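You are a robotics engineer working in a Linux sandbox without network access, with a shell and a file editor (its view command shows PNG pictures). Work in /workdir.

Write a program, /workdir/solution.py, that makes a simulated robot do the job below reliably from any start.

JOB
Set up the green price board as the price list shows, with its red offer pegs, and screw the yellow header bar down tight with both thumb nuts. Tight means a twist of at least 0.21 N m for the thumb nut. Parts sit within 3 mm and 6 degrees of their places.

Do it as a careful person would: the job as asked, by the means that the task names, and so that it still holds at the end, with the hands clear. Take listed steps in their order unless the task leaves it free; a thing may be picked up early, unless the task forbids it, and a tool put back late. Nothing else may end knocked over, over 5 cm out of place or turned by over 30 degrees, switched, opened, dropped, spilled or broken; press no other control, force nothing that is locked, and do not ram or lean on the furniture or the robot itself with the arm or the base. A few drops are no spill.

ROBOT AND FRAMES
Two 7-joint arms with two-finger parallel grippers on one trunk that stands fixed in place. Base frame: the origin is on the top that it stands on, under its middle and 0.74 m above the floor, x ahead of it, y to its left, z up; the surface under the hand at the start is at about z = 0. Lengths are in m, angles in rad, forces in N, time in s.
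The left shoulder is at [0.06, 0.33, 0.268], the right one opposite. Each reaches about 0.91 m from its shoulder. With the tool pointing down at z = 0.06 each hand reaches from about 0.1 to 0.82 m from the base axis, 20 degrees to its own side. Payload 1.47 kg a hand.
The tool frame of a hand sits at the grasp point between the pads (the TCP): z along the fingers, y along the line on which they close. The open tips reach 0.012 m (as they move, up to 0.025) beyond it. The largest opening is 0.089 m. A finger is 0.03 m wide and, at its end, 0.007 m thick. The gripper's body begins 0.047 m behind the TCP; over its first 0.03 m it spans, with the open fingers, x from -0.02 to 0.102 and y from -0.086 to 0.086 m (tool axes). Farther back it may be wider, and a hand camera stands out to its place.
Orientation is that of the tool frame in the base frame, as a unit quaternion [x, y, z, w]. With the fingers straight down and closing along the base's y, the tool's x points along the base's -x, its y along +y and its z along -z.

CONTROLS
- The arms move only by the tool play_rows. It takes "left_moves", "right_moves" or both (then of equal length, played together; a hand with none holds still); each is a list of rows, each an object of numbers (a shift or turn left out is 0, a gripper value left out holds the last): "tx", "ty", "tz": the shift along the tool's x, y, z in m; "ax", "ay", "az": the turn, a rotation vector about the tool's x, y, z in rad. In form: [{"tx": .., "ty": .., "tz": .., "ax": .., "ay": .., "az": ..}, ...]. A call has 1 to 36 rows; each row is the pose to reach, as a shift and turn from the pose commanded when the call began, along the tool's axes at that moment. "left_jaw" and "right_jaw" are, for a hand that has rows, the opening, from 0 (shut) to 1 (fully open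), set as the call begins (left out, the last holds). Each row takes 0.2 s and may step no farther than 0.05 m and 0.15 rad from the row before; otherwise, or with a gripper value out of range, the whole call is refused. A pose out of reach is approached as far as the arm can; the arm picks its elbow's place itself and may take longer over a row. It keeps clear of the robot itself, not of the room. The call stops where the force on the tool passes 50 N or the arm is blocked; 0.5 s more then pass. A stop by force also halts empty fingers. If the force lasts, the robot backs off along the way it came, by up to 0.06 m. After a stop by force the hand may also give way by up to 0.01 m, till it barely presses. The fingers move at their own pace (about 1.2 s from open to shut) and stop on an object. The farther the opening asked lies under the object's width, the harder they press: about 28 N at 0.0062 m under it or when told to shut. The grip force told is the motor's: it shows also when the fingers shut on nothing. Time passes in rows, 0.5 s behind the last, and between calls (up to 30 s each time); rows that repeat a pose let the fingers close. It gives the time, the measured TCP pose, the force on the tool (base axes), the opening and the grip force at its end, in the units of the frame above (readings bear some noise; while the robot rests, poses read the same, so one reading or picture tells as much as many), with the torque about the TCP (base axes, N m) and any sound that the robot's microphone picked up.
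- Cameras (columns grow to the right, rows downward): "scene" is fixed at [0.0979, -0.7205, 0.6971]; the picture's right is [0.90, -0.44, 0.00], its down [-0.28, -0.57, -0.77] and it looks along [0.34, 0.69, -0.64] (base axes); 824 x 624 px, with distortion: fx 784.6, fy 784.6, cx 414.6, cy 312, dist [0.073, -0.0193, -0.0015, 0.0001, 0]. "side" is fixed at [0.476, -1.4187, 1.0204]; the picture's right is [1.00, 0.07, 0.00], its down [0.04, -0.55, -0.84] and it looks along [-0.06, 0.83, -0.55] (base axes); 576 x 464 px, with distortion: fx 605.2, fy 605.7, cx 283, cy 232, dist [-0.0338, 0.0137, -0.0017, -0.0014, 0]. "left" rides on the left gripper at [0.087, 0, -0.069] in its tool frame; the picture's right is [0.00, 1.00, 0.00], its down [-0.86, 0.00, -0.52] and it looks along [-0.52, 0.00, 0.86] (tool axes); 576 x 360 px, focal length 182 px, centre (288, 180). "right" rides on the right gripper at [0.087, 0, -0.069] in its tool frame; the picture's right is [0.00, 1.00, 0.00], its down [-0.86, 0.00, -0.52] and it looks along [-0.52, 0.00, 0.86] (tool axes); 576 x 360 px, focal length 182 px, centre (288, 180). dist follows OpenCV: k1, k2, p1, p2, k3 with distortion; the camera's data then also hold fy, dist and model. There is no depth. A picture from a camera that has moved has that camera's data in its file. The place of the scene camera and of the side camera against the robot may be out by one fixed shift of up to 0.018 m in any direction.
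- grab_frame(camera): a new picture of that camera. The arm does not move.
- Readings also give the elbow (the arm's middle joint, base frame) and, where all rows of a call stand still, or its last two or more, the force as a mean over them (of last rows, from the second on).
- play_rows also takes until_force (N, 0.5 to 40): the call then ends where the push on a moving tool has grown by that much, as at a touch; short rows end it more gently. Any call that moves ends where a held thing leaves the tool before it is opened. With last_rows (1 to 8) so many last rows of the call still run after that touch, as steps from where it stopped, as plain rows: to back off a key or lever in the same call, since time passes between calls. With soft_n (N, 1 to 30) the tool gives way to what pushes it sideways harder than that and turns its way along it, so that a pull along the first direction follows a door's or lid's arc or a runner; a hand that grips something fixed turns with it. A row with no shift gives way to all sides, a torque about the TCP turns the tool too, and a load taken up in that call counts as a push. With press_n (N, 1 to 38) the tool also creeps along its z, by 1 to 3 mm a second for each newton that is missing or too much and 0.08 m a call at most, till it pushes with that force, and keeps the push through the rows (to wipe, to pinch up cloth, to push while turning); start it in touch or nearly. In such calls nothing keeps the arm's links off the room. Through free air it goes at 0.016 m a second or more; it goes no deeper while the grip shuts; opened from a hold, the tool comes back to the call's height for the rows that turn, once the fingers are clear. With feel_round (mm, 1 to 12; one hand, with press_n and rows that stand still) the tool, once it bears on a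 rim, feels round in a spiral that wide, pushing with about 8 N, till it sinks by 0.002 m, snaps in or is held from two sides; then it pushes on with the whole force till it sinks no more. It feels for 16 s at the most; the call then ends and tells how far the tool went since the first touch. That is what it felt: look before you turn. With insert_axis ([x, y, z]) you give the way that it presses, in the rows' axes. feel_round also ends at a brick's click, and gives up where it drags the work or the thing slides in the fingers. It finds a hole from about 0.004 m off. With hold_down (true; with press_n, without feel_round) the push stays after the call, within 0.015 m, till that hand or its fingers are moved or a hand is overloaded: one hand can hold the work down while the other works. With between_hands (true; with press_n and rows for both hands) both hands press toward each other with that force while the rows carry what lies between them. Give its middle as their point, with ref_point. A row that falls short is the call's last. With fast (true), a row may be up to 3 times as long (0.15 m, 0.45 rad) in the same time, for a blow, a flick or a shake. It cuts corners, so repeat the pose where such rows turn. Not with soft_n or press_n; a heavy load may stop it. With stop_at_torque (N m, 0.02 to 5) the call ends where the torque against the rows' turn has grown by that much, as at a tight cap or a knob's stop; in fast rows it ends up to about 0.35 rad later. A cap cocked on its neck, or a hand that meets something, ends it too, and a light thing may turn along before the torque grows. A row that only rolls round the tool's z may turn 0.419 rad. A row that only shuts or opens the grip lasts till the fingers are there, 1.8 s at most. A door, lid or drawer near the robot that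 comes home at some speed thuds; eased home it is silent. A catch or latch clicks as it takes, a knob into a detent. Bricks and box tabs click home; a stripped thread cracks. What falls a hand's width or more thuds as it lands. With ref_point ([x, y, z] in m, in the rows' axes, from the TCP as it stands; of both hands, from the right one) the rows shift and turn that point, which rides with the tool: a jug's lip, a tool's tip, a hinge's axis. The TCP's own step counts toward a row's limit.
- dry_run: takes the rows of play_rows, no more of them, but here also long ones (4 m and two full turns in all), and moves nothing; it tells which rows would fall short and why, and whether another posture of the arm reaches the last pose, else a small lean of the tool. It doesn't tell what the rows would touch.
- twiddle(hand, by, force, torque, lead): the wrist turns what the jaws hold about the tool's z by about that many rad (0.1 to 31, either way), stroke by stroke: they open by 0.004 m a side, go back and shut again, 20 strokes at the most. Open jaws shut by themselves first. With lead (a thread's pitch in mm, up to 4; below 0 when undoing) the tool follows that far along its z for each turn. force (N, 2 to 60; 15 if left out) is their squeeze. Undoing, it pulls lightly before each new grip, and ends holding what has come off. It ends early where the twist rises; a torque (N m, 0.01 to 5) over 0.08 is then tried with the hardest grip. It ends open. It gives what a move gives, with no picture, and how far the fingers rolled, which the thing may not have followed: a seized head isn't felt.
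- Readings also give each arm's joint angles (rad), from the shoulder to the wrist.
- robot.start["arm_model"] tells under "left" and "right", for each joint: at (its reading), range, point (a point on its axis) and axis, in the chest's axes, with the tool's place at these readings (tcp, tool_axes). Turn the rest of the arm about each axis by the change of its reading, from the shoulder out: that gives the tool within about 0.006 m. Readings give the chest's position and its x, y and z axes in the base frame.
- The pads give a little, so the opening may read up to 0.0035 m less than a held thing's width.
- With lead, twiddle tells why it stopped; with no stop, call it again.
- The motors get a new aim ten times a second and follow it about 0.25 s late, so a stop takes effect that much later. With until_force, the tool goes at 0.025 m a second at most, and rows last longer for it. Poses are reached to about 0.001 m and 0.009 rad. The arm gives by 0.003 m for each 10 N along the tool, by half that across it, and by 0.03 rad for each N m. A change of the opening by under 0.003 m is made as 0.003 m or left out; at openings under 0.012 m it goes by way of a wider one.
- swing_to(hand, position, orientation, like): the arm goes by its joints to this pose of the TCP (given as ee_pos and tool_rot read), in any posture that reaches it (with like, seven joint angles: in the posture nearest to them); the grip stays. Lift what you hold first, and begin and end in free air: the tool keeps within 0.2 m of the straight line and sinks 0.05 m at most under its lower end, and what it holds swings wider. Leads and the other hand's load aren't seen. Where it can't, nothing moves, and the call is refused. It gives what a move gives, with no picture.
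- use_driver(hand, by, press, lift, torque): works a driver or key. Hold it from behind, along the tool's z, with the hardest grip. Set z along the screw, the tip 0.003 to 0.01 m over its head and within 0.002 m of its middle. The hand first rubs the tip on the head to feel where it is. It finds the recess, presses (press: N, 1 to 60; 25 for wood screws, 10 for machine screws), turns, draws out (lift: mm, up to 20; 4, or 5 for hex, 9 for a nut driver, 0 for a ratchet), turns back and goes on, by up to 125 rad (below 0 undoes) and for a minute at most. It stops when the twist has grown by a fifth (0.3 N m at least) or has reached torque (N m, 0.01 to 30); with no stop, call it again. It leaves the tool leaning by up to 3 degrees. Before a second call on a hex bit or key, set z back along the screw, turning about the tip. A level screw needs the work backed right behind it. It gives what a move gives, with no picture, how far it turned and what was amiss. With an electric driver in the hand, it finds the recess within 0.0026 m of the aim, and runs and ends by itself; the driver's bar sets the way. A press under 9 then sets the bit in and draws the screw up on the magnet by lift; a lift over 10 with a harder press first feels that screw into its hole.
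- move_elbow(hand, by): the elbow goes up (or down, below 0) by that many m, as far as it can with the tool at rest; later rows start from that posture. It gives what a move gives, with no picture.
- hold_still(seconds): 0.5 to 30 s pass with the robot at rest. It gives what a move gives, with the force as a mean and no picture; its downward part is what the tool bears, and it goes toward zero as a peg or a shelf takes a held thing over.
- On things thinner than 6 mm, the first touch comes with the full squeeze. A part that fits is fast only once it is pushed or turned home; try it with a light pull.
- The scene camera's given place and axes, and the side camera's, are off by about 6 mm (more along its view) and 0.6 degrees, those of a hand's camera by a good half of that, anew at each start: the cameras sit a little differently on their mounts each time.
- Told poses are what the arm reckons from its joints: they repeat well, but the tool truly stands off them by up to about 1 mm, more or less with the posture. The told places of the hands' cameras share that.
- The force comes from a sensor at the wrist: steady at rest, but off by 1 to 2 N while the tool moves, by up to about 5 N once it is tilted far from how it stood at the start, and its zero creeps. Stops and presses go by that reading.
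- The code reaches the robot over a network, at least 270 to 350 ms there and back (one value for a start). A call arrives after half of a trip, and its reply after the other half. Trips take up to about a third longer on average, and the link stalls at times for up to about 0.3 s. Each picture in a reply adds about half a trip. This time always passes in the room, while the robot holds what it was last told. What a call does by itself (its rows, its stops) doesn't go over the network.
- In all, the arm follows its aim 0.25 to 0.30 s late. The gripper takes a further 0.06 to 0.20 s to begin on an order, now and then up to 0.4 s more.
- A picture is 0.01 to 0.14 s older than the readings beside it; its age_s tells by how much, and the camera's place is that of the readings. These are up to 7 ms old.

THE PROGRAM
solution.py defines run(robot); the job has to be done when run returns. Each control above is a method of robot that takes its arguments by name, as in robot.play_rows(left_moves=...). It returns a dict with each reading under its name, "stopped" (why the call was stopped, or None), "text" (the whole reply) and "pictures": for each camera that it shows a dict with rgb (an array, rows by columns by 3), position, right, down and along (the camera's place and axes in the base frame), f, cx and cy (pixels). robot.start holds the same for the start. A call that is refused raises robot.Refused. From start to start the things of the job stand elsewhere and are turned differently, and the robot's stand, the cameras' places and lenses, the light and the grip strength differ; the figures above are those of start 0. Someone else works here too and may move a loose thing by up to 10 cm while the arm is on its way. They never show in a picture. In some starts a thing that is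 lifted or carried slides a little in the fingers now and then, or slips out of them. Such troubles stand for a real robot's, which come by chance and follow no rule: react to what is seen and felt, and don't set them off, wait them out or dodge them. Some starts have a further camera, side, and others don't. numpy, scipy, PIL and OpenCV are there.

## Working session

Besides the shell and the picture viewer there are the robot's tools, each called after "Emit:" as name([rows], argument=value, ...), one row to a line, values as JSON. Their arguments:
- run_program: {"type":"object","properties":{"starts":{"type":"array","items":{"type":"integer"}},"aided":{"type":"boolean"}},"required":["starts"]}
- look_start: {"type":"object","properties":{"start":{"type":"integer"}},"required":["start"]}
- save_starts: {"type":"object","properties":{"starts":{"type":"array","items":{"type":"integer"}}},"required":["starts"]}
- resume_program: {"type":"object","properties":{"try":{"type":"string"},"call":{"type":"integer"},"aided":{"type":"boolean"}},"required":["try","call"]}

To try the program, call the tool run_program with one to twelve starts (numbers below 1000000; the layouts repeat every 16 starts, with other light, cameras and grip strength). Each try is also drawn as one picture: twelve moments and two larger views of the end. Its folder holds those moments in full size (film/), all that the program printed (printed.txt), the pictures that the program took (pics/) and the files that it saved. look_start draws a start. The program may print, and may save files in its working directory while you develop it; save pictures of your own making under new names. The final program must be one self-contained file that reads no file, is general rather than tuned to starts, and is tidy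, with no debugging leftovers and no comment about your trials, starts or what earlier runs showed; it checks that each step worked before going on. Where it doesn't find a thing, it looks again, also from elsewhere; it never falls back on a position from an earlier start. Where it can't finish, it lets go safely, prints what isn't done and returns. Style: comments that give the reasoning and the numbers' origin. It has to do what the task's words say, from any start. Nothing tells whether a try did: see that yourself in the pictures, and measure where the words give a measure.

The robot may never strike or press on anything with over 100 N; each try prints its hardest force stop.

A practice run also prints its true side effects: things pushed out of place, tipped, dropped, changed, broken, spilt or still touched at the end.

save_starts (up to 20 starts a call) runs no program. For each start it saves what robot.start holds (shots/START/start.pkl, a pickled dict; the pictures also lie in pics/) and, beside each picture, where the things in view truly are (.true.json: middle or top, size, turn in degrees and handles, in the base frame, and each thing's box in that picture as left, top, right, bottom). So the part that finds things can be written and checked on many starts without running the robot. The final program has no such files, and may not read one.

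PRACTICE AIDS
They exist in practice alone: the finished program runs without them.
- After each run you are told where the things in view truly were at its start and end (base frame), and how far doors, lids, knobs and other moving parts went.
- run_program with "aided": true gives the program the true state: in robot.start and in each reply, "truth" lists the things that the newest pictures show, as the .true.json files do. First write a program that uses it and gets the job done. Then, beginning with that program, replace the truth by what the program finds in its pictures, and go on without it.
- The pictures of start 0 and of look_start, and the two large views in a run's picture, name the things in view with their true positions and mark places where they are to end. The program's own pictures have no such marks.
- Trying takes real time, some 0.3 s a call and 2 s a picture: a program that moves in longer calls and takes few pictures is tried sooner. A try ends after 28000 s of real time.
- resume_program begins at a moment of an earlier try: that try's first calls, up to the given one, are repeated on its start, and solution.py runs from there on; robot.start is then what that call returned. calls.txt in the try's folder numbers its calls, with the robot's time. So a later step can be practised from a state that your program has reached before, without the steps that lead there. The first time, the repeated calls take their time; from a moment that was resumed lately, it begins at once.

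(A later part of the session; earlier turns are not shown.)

```bash
cd /workdir; cat src/80_job.py
```

```text
# --------------------------------------------------------------------------------------
# The job
# --------------------------------------------------------------------------------------

# A place to fill: spot is the part's pose in the board's frame, entry the height at which its
# foot meets the rim or the stud's tip, slack how far above the spot it may come to rest.
Slot = namedtuple("Slot", "label shape spot entry slack")

# With a slot, target is the part's pose on the board; without, a place on the table to regrip it.
# With neither, the part is to be turned over by way of the other hand.
Plan = namedtuple("Plan", "cost arm thing grip slot target")

THREAD = 7.5 * MM  # a nut slides down its stud to this height above the bar before the thread takes


def slots_for(wanted):
    """The list's four steps, in their order."""
    blocks, pegs = [], []
    for label, x, y in wanted:
        shape = PEG if label == "peg" else NUMBER if label.isdigit() else NAME
        slot = Slot(label, shape, flat(x * MM, y * MM, POCKET_FLOOR), BOARD_TOP, 2 * MM)
        (pegs if shape is PEG else blocks).append(slot)
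    bar = Slot("bar", BAR, flat(0, STUDS[0][1] * MM, BOARD_TOP), STUD_TOP, 2 * MM)
    nuts = [Slot("nut", NUT, flat(x * MM, y * MM, BOARD_TOP + BAR.size[2] + THREAD), STUD_TOP, 3 * MM)
            for x, y in STUDS]
    return [blocks, pegs, [bar], nuts]


def cheapest(plans, count):
    return sorted((plan for plan in plans if plan.cost < np.inf), key=lambda plan: plan.cost)[:count]


class Job(Hands):
    def __init__(self, robot):
        super().__init__(robot)
        self.steps = None
        self.troubles = 0
        self.shaken = False     # a trouble has left the active arm where it was
        self.unchecked = False  # the board is due to be looked over
        self.doubts = []        # parts that did not show in their places when it last was
        self.redone = []        # labels of the parts that were taken out again for that
        self.slack_nut = None   # a nut that is on its stud but not yet tight, in the board's frame
        self.searched = []      # where the camera has been
        self.shifts = 0         # moves in a row that brought no part to its place
        self.attempt = None     # the arm and the tool pose that are being tried
        self.failures = []      # attempts that did not work out

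    # ---- Getting to know the table

    def get_ready(self):
        """Rise above all things, unwind the wrists and clear the view."""
        for arm in self.arms:
            x, y, _ = arm.aim[:3, 3]
            unwind = 0.7 * arm.roll_sense() * np.sign(arm.joints()[6])
            arm.move(tool_pose(x - 0.03, y, 0.35, yaw_of(arm.aim) + unwind))
            arm.raise_elbow()
            self.park(arm)

    def overview(self, x):
        """Pictures from above the height of the price list, looking to both sides."""
        views = {}
        for arm in self.arms:
            poses = [tool_pose(x, arm.sign * y, 0.31, arm.sign * yaw)
                     for y, yaw in ((0.28, -np.pi / 2), (0, -np.pi / 2), (0.25, np.pi / 2))]
            views[arm] = list(filter(None, (self.look_from(arm, [pose]) for pose in poses)))
        return views

    def calibrate(self, arm):
        """Find how the camera sits on its mount, from pictures taken all round the board.

        Opposite headings tell the camera's shift from the board's place, and standpoints
        18 cm apart tell its turn from the board's.
        """
        views = self.look_round(self.room.board[:3, 3], [arm])
        found = fit_board(views, self.room.board, [sheet_box(self.room.sheet)], (0.004,) * 6)
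        log("calibrate", arm.side, len(views), xyz(found.pose), "%.2f" % found.support, found.correction[:3, 3] * 1000, turn_of(found.correction) * 1000)  #DBG
        if len(views) < 3 or found.support < 0.75:
            raise Trouble("the board could not be measured")
        self.room.board = found.pose
        arm.mount = arm.mount @ found.correction
        return views

    def survey(self):
        """Find the board and the price list, calibrate both cameras, and read the list."""
        room = self.room = Room(self.arms)
        views = self.overview((0.36, 0.30, 0.42)[self.troubles % 3])
        high = sum(views.values(), [])
        board = find_board(high)
        sheet = None if board is None else find_sheet(high, board)
        if sheet is None:
            raise Trouble("the board or the price list was not found")
        room.board, room.sheet = board, sheet
        for view in high:
            room.carve(view)
        for arm in self.arms[::-1]:
            views[arm] += self.calibrate(arm)
            for view in views[arm]:
                view.seat(arm.mount)
        views, sheet = sum(views.values(), []), find_sheet(high, room.board)
        room.sheet = fit_sheet(views, room.sheet if sheet is None else sheet)
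        wanted = read_list(views, room.sheet)
        if wanted is None:
            raise Trouble("the price list could not be read")
        for view in views:
            room.note(view)
        log("list", "".join(w[0][0] for w in wanted), xyz(room.sheet), sorted(t.label for t in room.loose), [t.label for t in room.lost])  #DBG
        self.steps, self.searched, room.lost = slots_for(wanted), [view.eye for view in views], []

    def search(self):
        """Look from one more place, near the board but away from the earlier ones. False if none is left."""
        places, middle = box_corners(np.arange(0.16, 0.75, 0.08), np.arange(-0.56, 0.6, 0.08), [0.2]), self.room.board[:3, 3]
        fresh = length(places[:, None, :2] - np.array(self.searched)[:, :2]).min(1)
        for index in np.argsort(0.25 * length(places - middle) - np.minimum(fresh, 0.16)):
            if fresh[index] > 0.1:
                spot = places[index]
                self.searched.append(spot)
                home = np.arctan2(*(middle - spot)[1::-1])
                view = self.look_from(self.arms_for(spot)[0],
                                      [tool_pose(*spot, home + turn) for turn in (np.pi, 1.6, -1.6, 0)])
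                if view is not None:
                    self.room.note(view)
                    log("search", self.active.side, spot * 1000, sorted(t.label for t in self.room.loose))  #DBG
                    return True
        return False

    def hunt(self, lost):
        """Look for a part round the place where it was lost, and then round places farther off."""
        room = self.room
        room.lost.remove(lost)
        for offset in [np.zeros(3), *circle(0, 0, 0, 0.2, 6)]:
            found, views = lost.carried(frame(offset)), []
            # A weak match, or one far from the middle of the pictures, gets a second round of them.
            for _ in range(2):
                centre = found.middle() * (1, 1, 0)
                views += self.look_round(centre)
                views = sorted(views, key=lambda view: length(view.eye[:2] - centre[:2]))[:8]
                if len(views) > 1:
                    found = find_fallen(views, room, found)
                log("hunt", lost.label, centre * 1000, len(views), "%.2f" % found.score, xyz(found.pose), found.pose[2, :3], room.lookup(room.bare, found.middle()))  #DBG
                # Far from where the part was, and where the table has never been bare, a match is something else.
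                near = length(found.middle() - lost.middle()) < 0.15 or not self.on_table(found)
                if not near and not room.lookup(room.bare, found.middle()):
                    found.score = 0.0
                if found.score < 0.3 or found.score > SURE and length(found.middle() - centre) < 0.08:
                    break
            if found.score > (0.55 if near else 0.65):
                room.loose.append(Thing(found.label, found.shape, found.pose, seen_from=0.2))
            # What fell may have pushed its neighbours aside.
            for view in views[:4]:
                room.note(view)
            if not self.lacks(lost.label):
                return
        raise Trouble(f"the {lost.label} was not found")

    def look_over_board(self, arms):
        """Pictures of the board from all round, and its place anew, even if it has been pushed far."""
        room = self.room
        views = self.look_round(room.board[:3, 3], arms)
        try:
            self.refit_board(views)
        except BoardTrouble:
            rough = find_board(views) if views else None
            if rough is None:
                raise
            room.board = rough @ flat(0, 0, 0, np.pi * (rough[:3, 0] @ room.board[:3, 0] < 0))
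            self.refit_board(views)
        return views

    def inspect(self):
        """Check the parts on the board; one that neither camera shows in its place counts as lost."""
        room, doubts = self.room, self.room.mounted
        arms = self.arms_for(room.board[:3, 3])
        for order in (arms, arms[::-1]):
            views = self.look_over_board(order)
            doubts = [thing for thing in doubts if not in_place(views, room, thing.carried(room.board))]
            if not doubts:
                break
        self.doubts, self.unchecked = doubts, False
        # A pull at what is screwed on would lift the board. And where a part still looks wrong
        # after it has been put in three times, the feel is trusted over the pictures.
        fastened = (BAR, NUT) if self.slack_nut or any(thing.shape is NUT for thing in room.mounted) else ()
        for thing in doubts:
            if thing.shape not in fastened and self.redone.count(thing.label) < 2:
                log("UNMOUNT", thing.label)  #DBG
                self.redone.append(thing.label)
                room.mounted.remove(thing)
                room.lost.append(thing.carried(room.board))

    # ---- Choosing who takes what, and how

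    def open_steps(self):
        """For each step that is not yet done, its empty slots."""
        steps = [[slot for slot in step if all(gap(slot.spot, thing.pose)[0] > 0.01 for thing in self.room.mounted)]
                 for step in self.steps or []]
        return list(filter(None, steps))

    def lacks(self, label):
        """Whether more slots wait for such a part than are known to lie about."""
        return (sum(slot.label == label for step in self.open_steps() for slot in step)
                > sum(thing.label == label for thing in self.room.loose))

    def price(self, arm, pose, width, ignore=None):
        """What speaks against working at a pose: infinite if it is not to be done."""
        room, crowding = self.room.judge(arm, np.array([clear_of(pose), pose]), width + SPARE, ignore=ignore)
        failures = self.times_failed(arm, pose)
        if room < 0 or failures > 3:
            return np.inf
        (angles,), (spare,) = arm.inverse(pose[None])
        return (30 * crowding + 0.004 / (0.002 + room) + 0.3 * abs(angles[6]) + 5 * (spare < 0.06)
                + 3 * (1 + pose[2, 2]) + 0.5 * (arm is not self.active) + 6 * failures)

    def times_failed(self, arm, pose):
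        return sum(arm is other and np.less(gap(pose, failed), (0.01, 0.2)).all() for other, failed in self.failures)

    def within_reach(self, slot):
        return any(self.price(arm, self.room.board @ slot.spot @ grip.pose, grip.width) < np.inf
                   for grip in placing_grips(slot.shape) for arm in self.arms)

    def takes(self, thing, grips, count):
        """The best ways for either arm to pick a part up."""
        return [plan for arm in self.arms for plan in cheapest(
            (Plan(grip.flaw + self.price(arm, thing.pose @ grip.pose, grip.width, thing), arm, thing, grip, None, None)
             for grip in grips), count)]

    def placing_plans(self, thing, slots):
        """Ways to take a part that is nearly upright straight to a slot."""
        turns = [0.0] if thing.shape in LETTERING else np.arange(12) * np.pi / 6
        slots = [slot for slot in slots if slot.label == thing.label and thing.pose[2, 2] > 0.9]
        for take in self.takes(thing, placing_grips(thing.shape), 2) if slots else []:
            for slot, turn in itertools.product(slots, turns):
                spot = slot.spot @ flat(0, 0, 0, turn)
                pose = spot @ take.grip.pose
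                # The camera sits on the tool's x side; from outside it sees most of the board's edges.
                cost = (self.price(take.arm, self.room.board @ pose, take.grip.width, thing)
                        + 0.5 * (1 - pose[:2, 0] @ unit(spot[:2, 3])))
                yield take._replace(cost=take.cost + cost, slot=slot, target=spot)

    def resting_plans(self, take, rest, count):
        """Ways to put a part down on one of the first few free places that have room for it."""
        rest, outline, found = rolled(take.thing.shape, rest, take.grip.pose), take.thing.shape.points[::8], 0
        for spot in self.room.free_spots():
            targets = [flat(*spot, turn) @ rest for turn in np.arange(8) * np.pi / 4]
            rooms = self.room.room_at(np.array([place(target, outline) for target in targets]) * (1, 1, 0)).min(1)
            for target in itertools.compress(targets, rooms > 0.015):
                pose = off_table(target @ take.grip.pose, take.grip.width)
                cost = self.price(take.arm, pose, take.grip.width, take.thing)
                yield take._replace(cost=take.cost + cost + 0.5 * found + 20 * (1 - rest[2, 2]), target=target)
            found += rooms.max() > 0.015
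            if found == count:
                break

    def meetings(self, giver, hold):
        """Ways for the other hand to take over the bar, on which the giver's tool has the pose hold."""
        taker = self.room.other(giver)
        # The hands meet high above the table, each coming from its own side and neither from below.
        for heading, slant, turn, grip in itertools.product((0, -0.5, 0.5), (0, np.pi / 4),
                                                            Rotation.create_group("O").as_rotvec(), placing_grips(BAR)):
            pose = flat(0.36, 0, 0.24, heading) @ frame(turn=(slant, 0, 0)) @ frame(turn=turn) @ frame(-BAR.middle)
            tools = (giver, pose @ hold), (taker, pose @ grip.pose)
            if all(arm.sign * tool[1, 2] < -0.5 and tool[2, 2] < 0.2 and abs(tool[2, 1]) < 0.8 for arm, tool in tools):
                yield Plan(sum(self.price(arm, tool, grip.width) for arm, tool in tools), taker, None, grip, None, pose)

    def shifting_plans(self, thing, slots):
        """The best way to move a part to a free place, as upright as one move can get it."""
        def leads_on(plan):
            return cheapest(self.placing_plans(Thing(thing.label, thing.shape, plan.target), slots), 1)

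        for take in cheapest(self.takes(thing, list(passing_grips(thing)), 4), 8) if thing.shape is BAR else []:
            if cheapest(self.meetings(take.arm, take.grip.pose), 1):
                return [take]
        for rest in sorted(rests(thing.shape), key=lambda pose: -pose[2, 2]):
            takes = cheapest(self.takes(thing, list(shifting_grips(thing, rest, self.room)), 24), 24)
            plans = (plan for take in takes for plan in cheapest(self.resting_plans(take, rest, 3), 4))
            plans = cheapest(itertools.islice(plans, 20), 20)
            if plans:
                return [next(filter(leads_on, plans), plans[0])]
        return []

    def on_table(self, thing):
        return distance_to(self.room.board_box(), place(thing.pose, thing.shape.points)).min() > 2 * MM

    def choose(self, slots):
        """Clear the board of fallen parts first. A grasp that has failed is repeated only after all others."""
        strays = [thing for thing in self.room.loose if not self.on_table(thing)]
        due = [thing for thing in self.room.loose if any(thing.label == slot.label for slot in slots)]
        found = []
        for things, shift in itertools.product((strays, due), (False, True)):
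            plans = self.shifting_plans if shift else self.placing_plans
            for plan in cheapest((plan for thing in things for plan in plans(thing, slots)), 1):
                if not self.times_failed(plan.arm, plan.thing.pose @ plan.grip.pose):
                    return plan
                found.append(plan)
        return next(iter(cheapest(found, 1)), None)

    # ---- The steps

    def carry_out(self, plan):
        arm, thing, slot, room = plan.arm, plan.thing, plan.slot, self.room
        log("plan", thing.label, arm.side, xyz(thing.pose), "grip", xyz(plan.grip.pose), "%.2f" % plan.grip.pose[2, 2], "to", plan.target is not None and xyz(plan.target), "%.1f" % plan.cost, "t", arm.reading["clock"], "" if slot else "SHIFT %.1f>%.1f" % (thing.pose[2, 2], 9 if plan.target is None else plan.target[2, 2]))  #DBG
        # Standing a fallen part up takes three moves at the most.
        self.shifts = 0 if slot else self.shifts + 1
        if self.shifts > 6:
            raise Trouble(f"moving the {thing.label} about leads nowhere")
        self.use(arm)
        before = thing.pose
        self.attempt = arm, before @ plan.grip.pose
        if not self.go(arm, clear_of(before @ plan.grip.pose), plan.grip.width + SPARE):
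            raise Trouble(f"there is no way to the {thing.label}")
        # Someone may have moved the part meanwhile; then it takes a new plan.
        room.note(self.look(arm))
        log("  close look", thing in room.loose, xyz(inv(before) @ thing.pose))  #DBG
        if thing not in room.loose or not np.less(gap(before, thing.pose), (0.008, 0.2)).all():
            self.failures.append(self.attempt)
            return
        self.pick(arm, thing, plan.grip)
        if plan.target is None:
            return self.turn_over(arm)
        self.attempt = arm, (room.board if slot else np.eye(4)) @ plan.target @ plan.grip.pose
        if slot is None:
            if not self.set_down(arm, plan.target):
                raise Trouble(f"there is no way to put the {thing.label} down")
            return
        self.insert(arm, slot, plan.target)
        if slot.shape is NUT:
            self.slack_nut = Thing(slot.label, NUT, lifted(slot.spot, -THREAD))
        else:
            self.mount(Thing(slot.label, slot.shape, slot.spot))
        self.let_go(arm)

    def turn_over(self, giver):
        """The bar is too long to be turned face up in one hand, so the other takes it from its printed side."""
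        for meeting in cheapest(self.meetings(giver, inv(giver.held.pose)), 6):
            self.attempt = meeting.arm, meeting.target @ meeting.grip.pose
            log("  meeting", "%.1f" % meeting.cost, xyz(meeting.target), meeting.target[:3, 2], self.attempt[1][:3, 0])  #DBG
            if self.pass_on(giver, meeting.arm, meeting.target, meeting.grip):
                self.get_clear()
                # Whether the print is on top now has yet to be seen.
                return self.room.lose([thing for thing in self.room.loose if thing.shape is BAR])
        raise Trouble("the hands find no way to meet")

    def mount(self, thing):
        """Count a part as in place. The board is looked over after each step, and after each nut."""
        steps = len(self.open_steps())
        self.room.mounted.append(thing)
        self.unchecked = len(self.open_steps()) < steps or thing.shape is NUT

    def tighten(self):
        nut = self.slack_nut.carried(self.room.board)
        plans = cheapest(self.takes(nut, placing_grips(NUT), 1), 1)
        if not plans:
            raise Trouble("the fingers do not fit round the nut")
        arm, grip = plans[0].arm, plans[0].grip
        self.use(arm)
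        self.attempt = arm, nut.pose @ grip.pose
        if not self.go(arm, clear_of(nut.pose @ grip.pose), grip.width + SPARE):
            raise Trouble("there is no way to the nut")
        self.refit_board([self.look(arm)], nut)
        grasp = self.room.board @ self.slack_nut.pose @ grip.pose
        arm.move(clear_of(grasp))
        if not self.close_on(arm, grasp, grip.width):
            self.slack_nut = None
            self.room.lost.append(nut)
            raise Trouble("the nut is not on its stud")
        self.screw_down(arm)
        self.mount(self.slack_nut)
        self.slack_nut = None
        self.let_go(arm)

    def get_clear(self):
        """Get the active hand into free air and empty, and its arm to rest."""
        arm = self.active
        if self.room.other(arm).trail:
            self.park(self.room.other(arm))
        if arm.held is None and arm.aim[2, 3] < 0.09:
            arm.set_opening(arm.read("opening") + SPARE)
        arm.move(lifted(arm.aim, max(0.0, 0.11 - arm.aim[2, 3])))
        if arm.held is not None:
            take = Plan(0, arm, arm.held, Grip(inv(arm.held.pose), arm.read("opening"), 0), None, None)
            plans = (plan for rest in rests(arm.held.shape) for plan in self.resting_plans(take, rest, 8))
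            if not any(self.set_down(arm, plan.target, anyhow=True) for plan in cheapest(plans, 12)):
                held = arm.held.carried(arm.aim)
                self.lower(arm, lifted(arm.aim, -place(held.pose, held.shape.points)[:, 2].min()), 0.05)
                self.room.lost.append(held)
                self.let_go(arm)
        self.park(arm)

    def fill(self, slots):
        """Bring one part nearer to its slot, or else learn more about one."""
        # A part that has not been found may stand in the way, so the search comes first.
        if any(self.lacks(slot.label) for step in self.open_steps() for slot in step) and self.search():
            return
        room = self.room
        room.tight = False  # the margins are given up only if a slot is out of reach with them
        room.tight = not all(map(self.within_reach, slots))
        reached = list(filter(self.within_reach, slots))
        if room.tight: log("  TIGHT", len(reached), len(slots))  #DBG
        plan = self.choose(reached)
        if plan is not None:
            return self.carry_out(plan)
        if not reached:
            raise BoardTrouble(f"neither hand gets to the place of the {slots[0].label}")
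        for slot in reached:
            if self.lacks(slot.label):
                room.lost.append(Thing(slot.label, slot.shape, room.board))
                raise Trouble(f"the {slot.label} stands nowhere on the table")
        thing = next(thing for thing in room.loose if thing.label == reached[0].label)
        room.lose([thing])
        raise Trouble(f"the {thing.label} cannot be taken as it seems to lie")

    def advance(self):
        """Do the next thing that is due; False when nothing is left."""
        room, self.attempt = self.room, None
        if self.shaken and self.active is not None:
            self.get_clear()
        self.shaken = False
        room.lost = [thing for thing in room.lost if self.lacks(thing.label)]
        if self.steps is None:
            self.survey()
        elif room.lost:
            self.hunt(room.lost[-1])
        elif self.unchecked:
            self.inspect()
        elif self.slack_nut is not None:
            self.tighten()
        elif self.open_steps():
            self.fill(self.open_steps()[0])
        else:
            return False
        return True

    def dare(self, action):
        """What an action returns; or True, with the consequences noted, if it runs into trouble."""
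        try:
            return action()
        except Trouble as trouble:
            print(f"Trouble: {trouble}.")
            log("TROUBLE", type(trouble).__name__, trouble, self.active and xyz(self.active.measured()))  #DBG
            self.troubles, self.shaken = self.troubles + 1, True
            self.unchecked |= isinstance(trouble, BoardTrouble)
            if isinstance(trouble, Slipped):
                self.room.lost.append(trouble.thing)
                self.shifts = 0
            elif self.attempt is not None:
                self.failures += [self.attempt] * (2 if isinstance(trouble, Blocked) else 1)
            return True

    def do(self):
        """Work until the job is done or has met too many troubles, and leave both hands clear."""
        self.dare(self.get_ready)
        # The 17 parts take about 30 rounds if all goes well.
        for _ in range(150):
            if self.troubles > 15 or not self.dare(self.advance):
                break
        for _ in range(3):
            if self.active is not None:
                self.dare(self.get_clear)
        if self.steps is None:
            print("Not done: nothing is set up.")
        elif self.open_steps():
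            print("Not done:", ", ".join(slot.label for step in self.open_steps() for slot in step))
        elif self.doubts or self.unchecked:
            print("Put in, but not seen in place:", ", ".join(thing.label for thing in self.doubts) or "the last part")
        else:
            print("The board is set up and both nuts are tight.")


def run(robot):
    Job(robot).do()
```

```bash
cd /workdir; ls runs | tail -12; grep -v -E "dry run|no route|crowded" runs/034_start1/log.txt | cut -c1-220 | tail -70; cat dev/t_flip.py; cat dev/build.py
```

```text
031_start66
031_start67
031_start72
031_start73
031_start75
031_start77
032_start3
033_start11
033_start9
034_start1
034_start10
034_start5
#0#1#2#3#4#5#6#7#8#9#10calibrate right 5 [347.8, 187.2, 0.0, -90.1] 0.96 [ 1.   1.7 -3.8] [-2.2  2.6 -5.1]
#11#12#13#14#15calibrate left 5 [347.5, 187.8, 0.0, -90.4] 0.98 [1.2 2.3 6.3] [3.3 1.2 0.8]
list p120ps175d349p [524.5, 205.7, 0.9, -88.9] ['0', '1', '1', '2', '4', '5', '6', '7', '8', '9', 'bar', 'drink mix', 'nut', 'nut', 'peg', 'peg', 'pine', 'softener'] []
plan bar left [530.9, -144.8, 12.0, 160.5] grip [-55.0, -0.0, -16.3, 0.0] 1.00 to False 2.6 t 139.0 SHIFT -1.0>9.0
#16  close look True [-2.2, 0.8, -0.0, 0.2]
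  grip 0.03 [0.2, -0.3, -0.0, 0.0]
  meeting 6.9 [357.1, 5.3, 240.0, -61.4] [ 0.5 -0.9  0. ] [ 0. -0. -1.]
  passed True 0.03 [0.5, 0.0, -0.3] [0.07, 0.07, -0.05]
  set down [0.9, 0.1, 0.7, -0.2]
#17#18#19#20#21#22hunt bar [392. -34.   0.] 6 0.95 [392.5, -119.0, 13.2, 90.2] [-0.  0. -1.] True
#23#24#25#26#27#28hunt bar [ 392.5 -119.     0. ] 8 0.97 [392.2, -118.9, 13.0, 90.2] [ 0.  0. -1.] True
plan bar right [392.2, -118.9, 13.0, 90.2] grip [-55.0, -0.0, -16.3, -180.0] 1.00 to False 2.6 t 340.9 SHIFT -1.0>9.0
#29  close look True [0.0, 0.0, 0.0, -0.0]
  grip 0.03 [0.2, 0.7, 0.3, -0.3]
TROUBLE Trouble the hands find no way to meet [392.7, -64.2, 94.5, -89.5]
TROUBLE Slipped the bar slipped out of the fingers [388.0, -105.8, 36.4, -179.9]
#30#31#32#33#34#35hunt bar [ 332.8 -106.     0. ] 6 0.90 [332.6, -109.9, 13.0, -179.7] [ 0.  0. -1.] True
plan bar right [332.6, -109.9, 13.0, -179.7] grip [55.0, -0.0, -16.3, 0.0] 1.00 to False 2.5 t 432.8 SHIFT -1.0>9.0
#36  close look True [0.0, 0.0, 0.0, 0.0]
  grip 0.03 [-0.0, 0.3, 0.0, -0.1]
  meeting 6.8 [360.0, -6.0, 240.0, 90.0] [0. 1. 0.] [ 0.  0. -1.]
  passed True 0.03 [-0.5, 0.3, -0.1] [-0.07, -0.03, -0.03]
  stopped stopped in row 3 (left hand): the arm was blocked (forearm on something outside); the commanded pose is now the measured one
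#37#38#39#40#41hunt bar [360.6   0.    0. ] 5 0.78 [285.1, -2.6, 32.7, 88.8] [-0.2  1.   0. ] True
#42#43#44#45#46#47hunt bar [285.3   3.4   0. ] 8 0.92 [306.6, -3.1, 38.0, -91.5] [ 0.2 -1.   0. ] True
  confirm pine 0.41 106 [332.0, -9.2, 0.0, -97.9]
plan bar right [306.8, -3.2, 38.0, -91.5] grip [55.0, -22.5, 6.0, 151.1] -0.00 to False 2.2 t 624.8 SHIFT 0.0>9.0
#48  close look True [-0.0, -0.0, -0.0, -0.0]
  grip 0.012 [0.5, 0.4, 0.1, -0.1]
  meeting 2.4 [360.0, -4.2, 235.8, -0.0] [0.  0.7 0.7] [ 1. -0.  0.]
  passed True 0.03 [-0.2, 2.1, 0.3] [-0.03, 0.04, 0.0]
#49#50#51#52#53hunt bar [359.8   0.1   0. ] 5 0.43 [346.5, -9.1, 32.0, 175.7] [-0.1 -0.8 -0.6] True
#54#55#56#57#58#59hunt bar [346.2  -4.5   0. ] 8 0.53 [360.5, -6.6, 33.3, -178.6] [ 0.  -0.9 -0.4] True
#60#61hunt bar [559.8   0.1   0. ] 2 0.57 [358.5, 3.9, 25.3, 6.9] [ 0.  -0.9 -0.4] True
#62#63#64#65#66hunt bar [358.6  -1.6   0. ] 7 0.46 [379.6, 0.5, 39.3, 16.4] [ 0.1 -0.9 -0.3] True
#67#68#69hunt bar [459.8 173.3   0. ] 3 0.52 [340.2, -3.5, 30.9, -148.8] [-0.2 -0.7  0.6] True
#72#73#74#75hunt bar [340.5  -8.1   0. ] 8 0.60 [361.3, 1.6, 30.0, 0.6] [0.  0.8 0.6] True
#76#77#78#79#80#81hunt bar [259.8 173.3   0. ] 6 0.56 [365.2, -6.4, 23.3, 1.7] [0.  0.4 0.9] True
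OVER BUDGET
real 1114 cpu 258
import sys; sys.path.insert(0,"/workdir/dev")
from t_synth import *
import t_synth
for seed in (2,4,5,6,7):
  for q in (1,2,3):
    J=build(seed); R=J.room; logs=[]; lib.log=lambda *a:logs.append(' '.join(map(str,a)))
    J.steps=J.steps[2:3]; bar,=[t for t in R.loose if t.label=='bar']; R.loose=[t for t in R.loose if t.label in('bar','6','8','nut')]
    bar.pose=bar.pose@frame((0,0,.006 if q==2 else .015),(q*np.pi/2,0,0))@frame(-BAR.middle)
    _so=Arm.set_opening
    Arm.set_opening=lambda s,o:_so(s,o or .03); t=time.time()
    for a in J.arms: a.reading.update({a.side+'_force':[0,0,0],a.side+'_ft_torque':0})
    for _ in range(8):
        if J.troubles>2 or not J.dare(J.advance): break
    Arm.set_opening=_so
    print(seed,q,'done' if not J.open_steps() else 'FAIL','%.0fs'%(time.time()-t)); print('\n'.join('    '+l[:170] for l in logs if any(k in l for k in('plan','ways','TROU','no route'))),flush=True)
import glob,sys
s=''.join(open(f).read() for f in sorted(glob.glob('/workdir/src/*.py')))
if 'final' in sys.argv: s=''.join(l for l in s.splitlines(True) if '#DBG' not in l)
else:
    for a in sys.argv[1:]: s+='\n\n'+open(a).read()
    s+=open('/workdir/dev/tail.py').read()
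open('/workdir/solution.py','w').write(s); compile(s,'solution.py','exec'); print(len(s.splitlines()),'lines')
```

```bash
cd /workdir; sed -n 1,400p runs/034_start1/calls.txt | cut -c1-200 | tail -150; ls runs/034_start1
```

```text
251 512.9 s dry_run
252 513.3 s dry_run
253 513.8 s dry_run
254 514.2 s dry_run
255 514.6 s dry_run
256 515.2 s dry_run
257 515.7 s dry_run
258 516.4 s dry_run
259 517.0 s dry_run
260 517.4 s dry_run
261 517.9 s dry_run
262 518.2 s dry_run
263 518.8 s dry_run
264 519.3 s dry_run
265 519.8 s dry_run
266 520.1 s dry_run
267 520.7 s dry_run
268 521.1 s dry_run
269 521.6 s dry_run
270 522.0 s dry_run
271 522.6 s dry_run
272 523.0 s dry_run
273 523.5 s dry_run
274 524.0 s dry_run
275 524.5 s dry_run
276 524.9 s dry_run
277 525.4 s dry_run
278 526.3 s dry_run
279 526.7 s dry_run
280 527.4 s dry_run
281 527.8 s dry_run
282 528.4 s dry_run
283 528.8 s dry_run
284 529.4 s dry_run
285 530.6 s dry_run
286 530.9 s dry_run
287 531.2 s dry_run
288 531.6 s dry_run
289 531.9 s dry_run
290 532.4 s dry_run
291 532.9 s dry_run
292 533.4 s dry_run
293 533.9 s dry_run
294 534.5 s dry_run
295 540.4 s play_rows
296 541.8 s play_rows
297 543.7 s play_rows
298 545.6 s play_rows
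299 546.0 s dry_run
300 549.2 s play_rows
301 552.3 s play_rows
302 554.3 s move_elbow
303 555.5 s play_rows
304 556.0 s dry_run
305 559.5 s play_rows
306 562.6 s play_rows
307 564.2 s move_elbow
308 565.5 s play_rows
309 565.8 s grab_frame
310 566.4 s dry_run
311 569.1 s play_rows
312 569.4 s grab_frame
313 570.0 s dry_run
314 572.7 s play_rows
315 573.1 s grab_frame
316 573.7 s dry_run
317 576.4 s play_rows
318 577.9 s move_elbow
319 579.2 s play_rows
320 579.5 s grab_frame
321 580.1 s dry_run
322 584.3 s play_rows
323 584.6 s grab_frame
324 593.2 s dry_run
325 597.4 s play_rows
326 597.7 s grab_frame
327 598.2 s dry_run
328 601.0 s play_rows
329 601.4 s grab_frame
330 601.9 s dry_run
331 604.6 s play_rows
332 605.0 s grab_frame
333 605.6 s dry_run
334 608.3 s play_rows
335 609.5 s move_elbow
336 610.8 s play_rows
337 611.1 s grab_frame
338 611.7 s dry_run
339 614.5 s play_rows
340 616.0 s move_elbow
341 617.2 s play_rows
342 617.6 s grab_frame
343 618.1 s dry_run
344 622.3 s play_rows
345 623.5 s move_elbow
346 624.8 s play_rows
347 625.1 s grab_frame
348 643.1 s play_rows
349 643.4 s dry_run
350 645.8 s play_rows
351 646.2 s grab_frame
352 648.2 s dry_run
353 649.5 s play_rows
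354 652.6 s play_rows
355 654.3 s play_rows
356 656.2 s play_rows
357 656.7 s dry_run
358 659.2 s play_rows
359 661.0 s move_elbow
360 662.3 s play_rows
361 662.7 s dry_run
362 666.1 s play_rows
363 669.4 s play_rows
364 671.0 s move_elbow
365 672.2 s play_rows
366 672.6 s dry_run
367 676.9 s play_rows
368 678.8 s play_rows
369 680.5 s play_rows
370 682.4 s play_rows
371 682.7 s dry_run
372 686.2 s play_rows
373 689.5 s play_rows
374 691.0 s move_elbow
375 692.3 s play_rows
376 693.6 s play_rows
377 695.4 s dry_run
378 695.8 s dry_run
379 696.1 s dry_run
380 696.5 s dry_run
381 696.9 s dry_run
382 697.3 s dry_run
383 697.7 s dry_run
384 698.0 s dry_run
385 698.4 s dry_run
386 698.8 s dry_run
387 699.2 s dry_run
388 699.6 s dry_run
389 700.0 s dry_run
390 700.3 s dry_run
391 700.7 s dry_run
392 701.1 s dry_run
393 701.5 s dry_run
394 701.8 s dry_run
395 702.2 s dry_run
396 702.6 s dry_run
397 703.0 s dry_run
398 703.4 s dry_run
399 703.8 s dry_run
400 704.1 s dry_run
calls.txt
film
film.png
log.txt
pics
pics.pkl
printed.txt
solution.py
```

```bash
cd /workdir; grep -n -E "dry run|no route|crowded|meeting|passed|stopped|plan" runs/034_start1/log.txt | cut -c1-330 | awk 'NR<=45'; cat dev/tail.py; sed -n 195,252p runs/034_start1/calls.txt | tr '\n' ';'
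```

```text
4:plan bar left [530.9, -144.8, 12.0, 160.5] grip [-55.0, -0.0, -16.3, 0.0] 1.00 to False 2.6 t 139.0 SHIFT -1.0>9.0
7:  meeting 6.9 [357.1, 5.3, 240.0, -61.4] [ 0.5 -0.9  0. ] [ 0. -0. -1.]
8:  passed True 0.03 [0.5, 0.0, -0.3] [0.07, 0.07, -0.05]
9:  crowded 1 16
13:plan bar right [392.2, -118.9, 13.0, 90.2] grip [-55.0, -0.0, -16.3, -180.0] 1.00 to False 2.6 t 340.9 SHIFT -1.0>9.0
19:plan bar right [332.6, -109.9, 13.0, -179.7] grip [55.0, -0.0, -16.3, 0.0] 1.00 to False 2.5 t 432.8 SHIFT -1.0>9.0
22:  meeting 6.8 [360.0, -6.0, 240.0, 90.0] [0. 1. 0.] [ 0.  0. -1.]
23:  passed True 0.03 [-0.5, 0.3, -0.1] [-0.07, -0.03, -0.03]
24:  crowded 1 26
25:  dry run left hand would fall short: row 13, 14, 15, 16, 17, 18, 19, 20 (row 13: joint 1 at its end (1 is at the shoulder); short by 0.018 m and 0.14 rad; another posture of the arm reaches the last pose)
26:  dry run left hand would fall short: row 11, 12, 13, 14, 15, 16, 17, 18, 19, 20 (row 11: joint 1 at its end (1 is at the shoulder); short by 0.008 m and 0.087 rad; another posture of the arm reaches the last pose)
27:  dry run left hand would fall short: row 11, 12, 13, 14, 15, 16, 17, 18, 19, 20 (row 11: joint 1 at its end (1 is at the shoulder); short by 0.016 m and 0.227 rad; another posture of the arm reaches the last pose)
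28:  dry run left hand would fall short: row 9, 10, 11, 12, 13, 14, 15, 16, 17, 18, 19, 20 (row 9: joint 1 at its end (1 is at the shoulder); short by 0.006 m and 0.087 rad; another posture of the arm reaches the last pose)
29:  dry run left hand would fall short: row 18, 19, 20 (row 18: joint 1 at its end (1 is at the shoulder); short by 0.067 m and 0.0 rad; another posture of the arm reaches the last pose)
30:  no route left [360.6, 22.0, 239.5, -89.9] [332.0, -106.0, 93.0, 180.0]
31:  dry run left hand would fall short: row 9, 10, 11, 12, 13, 14, 15, 16, 17, 18, 19, 20 (row 9: joint 1 at its end (1 is at the shoulder); short by 0.01 m and 0.105 rad; another posture of the arm reaches the last pose)
32:  dry run left hand would fall short: row 9, 10, 11, 12, 13, 14, 15, 16, 17, 18, 19, 20 (row 9: joint 1 at its end (1 is at the shoulder); short by 0.018 m and 0.244 rad; another posture of the arm reaches the last pose)
33:  dry run left hand would fall short: row 8, 9, 10, 11, 12, 13, 14, 15, 16, 17, 18, 19, 20 (row 8: joint 1 at its end (1 is at the shoulder); short by 0.01 m and 0.157 rad; another posture of the arm reaches the last pose)
34:  dry run left hand would fall short: row 9, 10, 11, 12, 13, 14, 15, 16, 17, 18, 19, 20 (row 9: joint 1, 6 at its end (1 is at the shoulder); short by 0.007 m and 0.105 rad; another posture of the arm reaches the last pose)
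35:  dry run left hand would fall short: row 7, 8, 9, 10, 11, 12, 13, 14, 15, 16, 17, 18, 19, 20 (row 7: joint 1 at its end (1 is at the shoulder); short by 0.005 m and 0.087 rad; another posture of the arm reaches the last pose)
36:  no route left [360.6, 22.0, 239.5, -89.9] [212.0, -82.0, 93.0, 90.0]
37:  dry run left hand would fall short: row 11, 12, 13, 14, 15, 16, 17, 18, 19, 20 (row 11: joint 1 at its end (1 is at the shoulder); short by 0.007 m and 0.07 rad; another posture of the arm reaches the last pose)
38:  dry run left hand would fall short: row 10, 11, 12, 13, 14, 15, 16, 17, 18, 19, 20 (row 10: joint 1 at its end (1 is at the shoulder); short by 0.009 m and 0.087 rad; another posture of the arm reaches the last pose)
39:  dry run left hand would fall short: row 10, 11, 12, 13, 14, 15, 16, 17, 18, 19, 20 (row 10: joint 1 at its end (1 is at the shoulder); short by 0.016 m and 0.227 rad; another posture of the arm reaches the last pose)
40:  dry run left hand would fall short: row 13, 14, 15, 18, 19, 20 (row 13: joint 1 at its end (1 is at the shoulder); short by 0.007 m and 0.07 rad; another posture of the arm reaches the last pose)
41:  dry run left hand would fall short: row 9, 10, 11, 12, 13, 14, 15, 16, 17, 18, 19, 20 (row 9: joint 1 at its end (1 is at the shoulder); short by 0.012 m and 0.192 rad; another posture of the arm reaches the last pose)
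42:  no route left [360.6, 22.0, 239.5, -89.9] [212.0, -82.0, 93.0, 135.0]
43:  dry run left hand would fall short: row 7, 8, 9, 10, 11, 12, 13, 14, 15, 16, 17, 18, 19, 20 (row 7: joint 1 at its end (1 is at the shoulder); short by 0.02 m and 0.367 rad; another posture of the arm reaches the last pose)
44:  dry run left hand would fall short: row 6, 7, 8, 9, 10, 11, 12, 13, 14, 15, 16, 17, 18, 19, 20 (row 6: joint 1 at its end (1 is at the shoulder); short by 0.007 m and 0.157 rad; another posture of the arm reaches the last pose)
45:  dry run left hand would fall short: row 6, 7, 8, 9, 10, 11, 12, 13, 14, 15, 16, 17, 18, 19, 20 (row 6: joint 1, 5, 6 at its end (1 is at the shoulder); short by 0.01 m and 0.279 rad; another posture of the arm reaches the last pose)
46:  dry run left hand would fall short: row 6, 7, 8, 9, 10, 11, 12, 13, 14, 15, 16, 17, 18, 19, 20 (row 6: joint 5, 6 at its end (1 is at the shoulder); short by 0.004 m and 0.087 rad; another posture of the arm reaches the last pose)
47:  dry run left hand would fall short: row 6, 7, 8, 9, 10, 11, 12, 13, 14, 15, 16, 18, 19, 20 (row 6: joint 5, 6 at its end (1 is at the shoulder); short by 0.007 m and 0.244 rad; another posture of the arm reaches the last pose)
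48:  no route left [360.6, 22.0, 239.5, -89.9] [332.0, -106.0, 93.0, -0.0]
49:  dry run left hand would fall short: row 7, 8, 9, 10, 11, 12, 13, 14, 15, 16, 17, 18, 19, 20 (row 7: joint 1 at its end (1 is at the shoulder); short by 0.003 m and 0.052 rad; another posture of the arm reaches the last pose)
50:  dry run left hand would fall short: row 18, 19, 20 (row 18: joint 1 at its end (1 is at the shoulder); short by 0.057 m and 0.0 rad; another posture of the arm reaches the last pose)
51:  dry run left hand would fall short: row 9, 10, 11, 12, 13, 14, 18, 19, 20 (row 9: joint 5, 6 at its end (1 is at the shoulder); short by 0.003 m and 0.087 rad; another posture of the arm reaches the last pose)
52:  dry run left hand would fall short: row 8, 9, 10, 11, 12, 13, 14, 15, 16, 17, 18, 19, 20 (row 8: joint 1 at its end (1 is at the shoulder); short by 0.007 m and 0.087 rad; another posture of the arm reaches the last pose)
53:  dry run left hand would fall short: row 8, 9, 10, 11, 12, 13, 14, 15, 16, 17, 18, 19, 20 (row 8: joint 1 at its end (1 is at the shoulder); short by 0.007 m and 0.105 rad; another posture of the arm reaches the last pose)
54:  no route left [360.6, 22.0, 239.5, -89.9] [440.0, -118.0, 93.0, 135.0]
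55:  dry run left hand would fall short: row 9, 10, 11, 12, 13, 14, 15, 16, 17, 18, 19, 20 (row 9: joint 1 at its end (1 is at the shoulder); short by 0.007 m and 0.087 rad; another posture of the arm reaches the last pose)
56:  dry run left hand would fall short: row 9, 10, 11, 12, 13, 14, 15, 16, 17, 18, 19, 20 (row 9: joint 1 at its end (1 is at the shoulder); short by 0.017 m and 0.244 rad; another posture of the arm reaches the last pose)
57:  dry run left hand would fall short: row 17, 18, 19, 20 (row 17: joint 1 at its end (1 is at the shoulder); short by 0.023 m and 0.0 rad; another posture of the arm reaches the last pose)
58:  dry run left hand would fall short: row 17, 18, 19, 20 (row 17: joint 1 at its end (1 is at the shoulder); short by 0.035 m and 0.0 rad; another posture of the arm reaches the last pose)
59:  dry run left hand would fall short: row 10, 11, 12, 13, 14, 15, 16, 17, 18, 19, 20 (row 10: joint 1 at its end (1 is at the shoulder); short by 0.005 m and 0.052 rad; another posture of the arm reaches the last pose)
60:  no route left [360.6, 22.0, 239.5, -89.9] [440.0, -118.0, 93.0, 180.0]


import pickle as _pickle, time as _time, traceback as _tb
np.set_printoptions(suppress=True, linewidth=200, precision=1)
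DEBUG = None
_LOG = open('log.txt', 'w'); _PICS = []
def log(*a): print(*a, file=_LOG, flush=True)
def xyz(T): return str(np.r_[T[:3, 3] * 1000, np.degrees(yaw_of(T))].round(1).tolist())
def keep(job, arm, view):
    _PICS.append(dict(cam=arm.side, tool=view.tool, opening=view.opening, mount=arm.mount, board=job.room.board, sheet=job.room.sheet,
                      held=arm.held and (arm.held.label, arm.held.pose), tag='', mounted=[(t.label, t.pose) for t in job.room.mounted], loose=[(t.label, t.pose) for t in job.room.loose], rgb=view.rgb.astype(np.uint8), f=view.focal, cx=view.centre[0]+.5, cy=view.centre[1]+.5))
    _LOG.write('#%d' % (len(_PICS) - 1))
_run = run
class _Over(BaseException): pass
class _Guard:
    """Dev only: a hard budget of real time, and optional injected slips."""
    def __init__(s, robot): s._r, s._t = robot, _time.time()
    def __getattr__(s, n):
        f = getattr(s._r, n)
        if n in ('play_rows', 'grab_frame', 'dry_run'):
            if _time.time() - s._t > globals().get('BUDGET', 2100): raise _Over('budget')
            if n == 'play_rows' and 'inject' in globals(): return lambda **k: inject(s._r, k)
        return f
def run(robot):
    t = _time.time()
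    try: _run(_Guard(robot))
    except _Over: log('OVER BUDGET'); print('OVER BUDGET')
    except Exception: log(_tb.format_exc()); print('EXC', _tb.format_exc()[-300:])
    finally:
        log('real %.0f cpu %.0f' % (_time.time() - t, _time.process_time())); _pickle.dump(_PICS, open('pics.pkl', 'wb'))
195 413.2 s dry_run;196 416.0 s play_rows;197 417.4 s move_elbow;198 418.7 s play_rows;199 419.0 s grab_frame;200 419.6 s dry_run;201 422.4 s play_rows;202 423.9 s move_elbow;203 425.2 s play_rows;204 425.6 s grab_frame;205 426.2 s dry_run;206 430.4 s play_rows;207 431.5 s move_elbow;208 432.8 s play_rows;209 433.2 s grab_frame;210 452.4 s play_rows;211 452.8 s dry_run;212 454.8 s play_rows;213 455.2 s grab_frame;214 457.5 s dry_run;215 458.8 s play_rows;216 461.9 s play_rows;217 463.8 s play_rows;218 465.7 s play_rows;219 466.4 s dry_run;220 469.9 s play_rows;221 473.2 s play_rows;222 473.6 s dry_run;223 478.4 s play_rows;224 479.9 s move_elbow;225 481.2 s play_rows;226 481.5 s dry_run;227 485.9 s play_rows;228 487.8 s play_rows;229 489.7 s play_rows;230 491.8 s play_rows;231 492.2 s dry_run;232 493.8 s play_rows;233 497.3 s play_rows;234 500.8 s play_rows;235 502.3 s move_elbow;236 503.6 s play_rows;237 504.9 s play_rows;238 506.7 s dry_run;239 507.1 s dry_run;240 507.6 s dry_run;241 508.0 s dry_run;242 508.6 s dry_run;243 509.2 s dry_run;244 509.6 s dry_run;245 510.1 s dry_run;246 510.6 s dry_run;247 511.0 s dry_run;248 511.5 s dry_run;249 512.0 s dry_run;250 512.4 s dry_run;251 512.9 s dry_run;252 513.3 s dry_run;
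```

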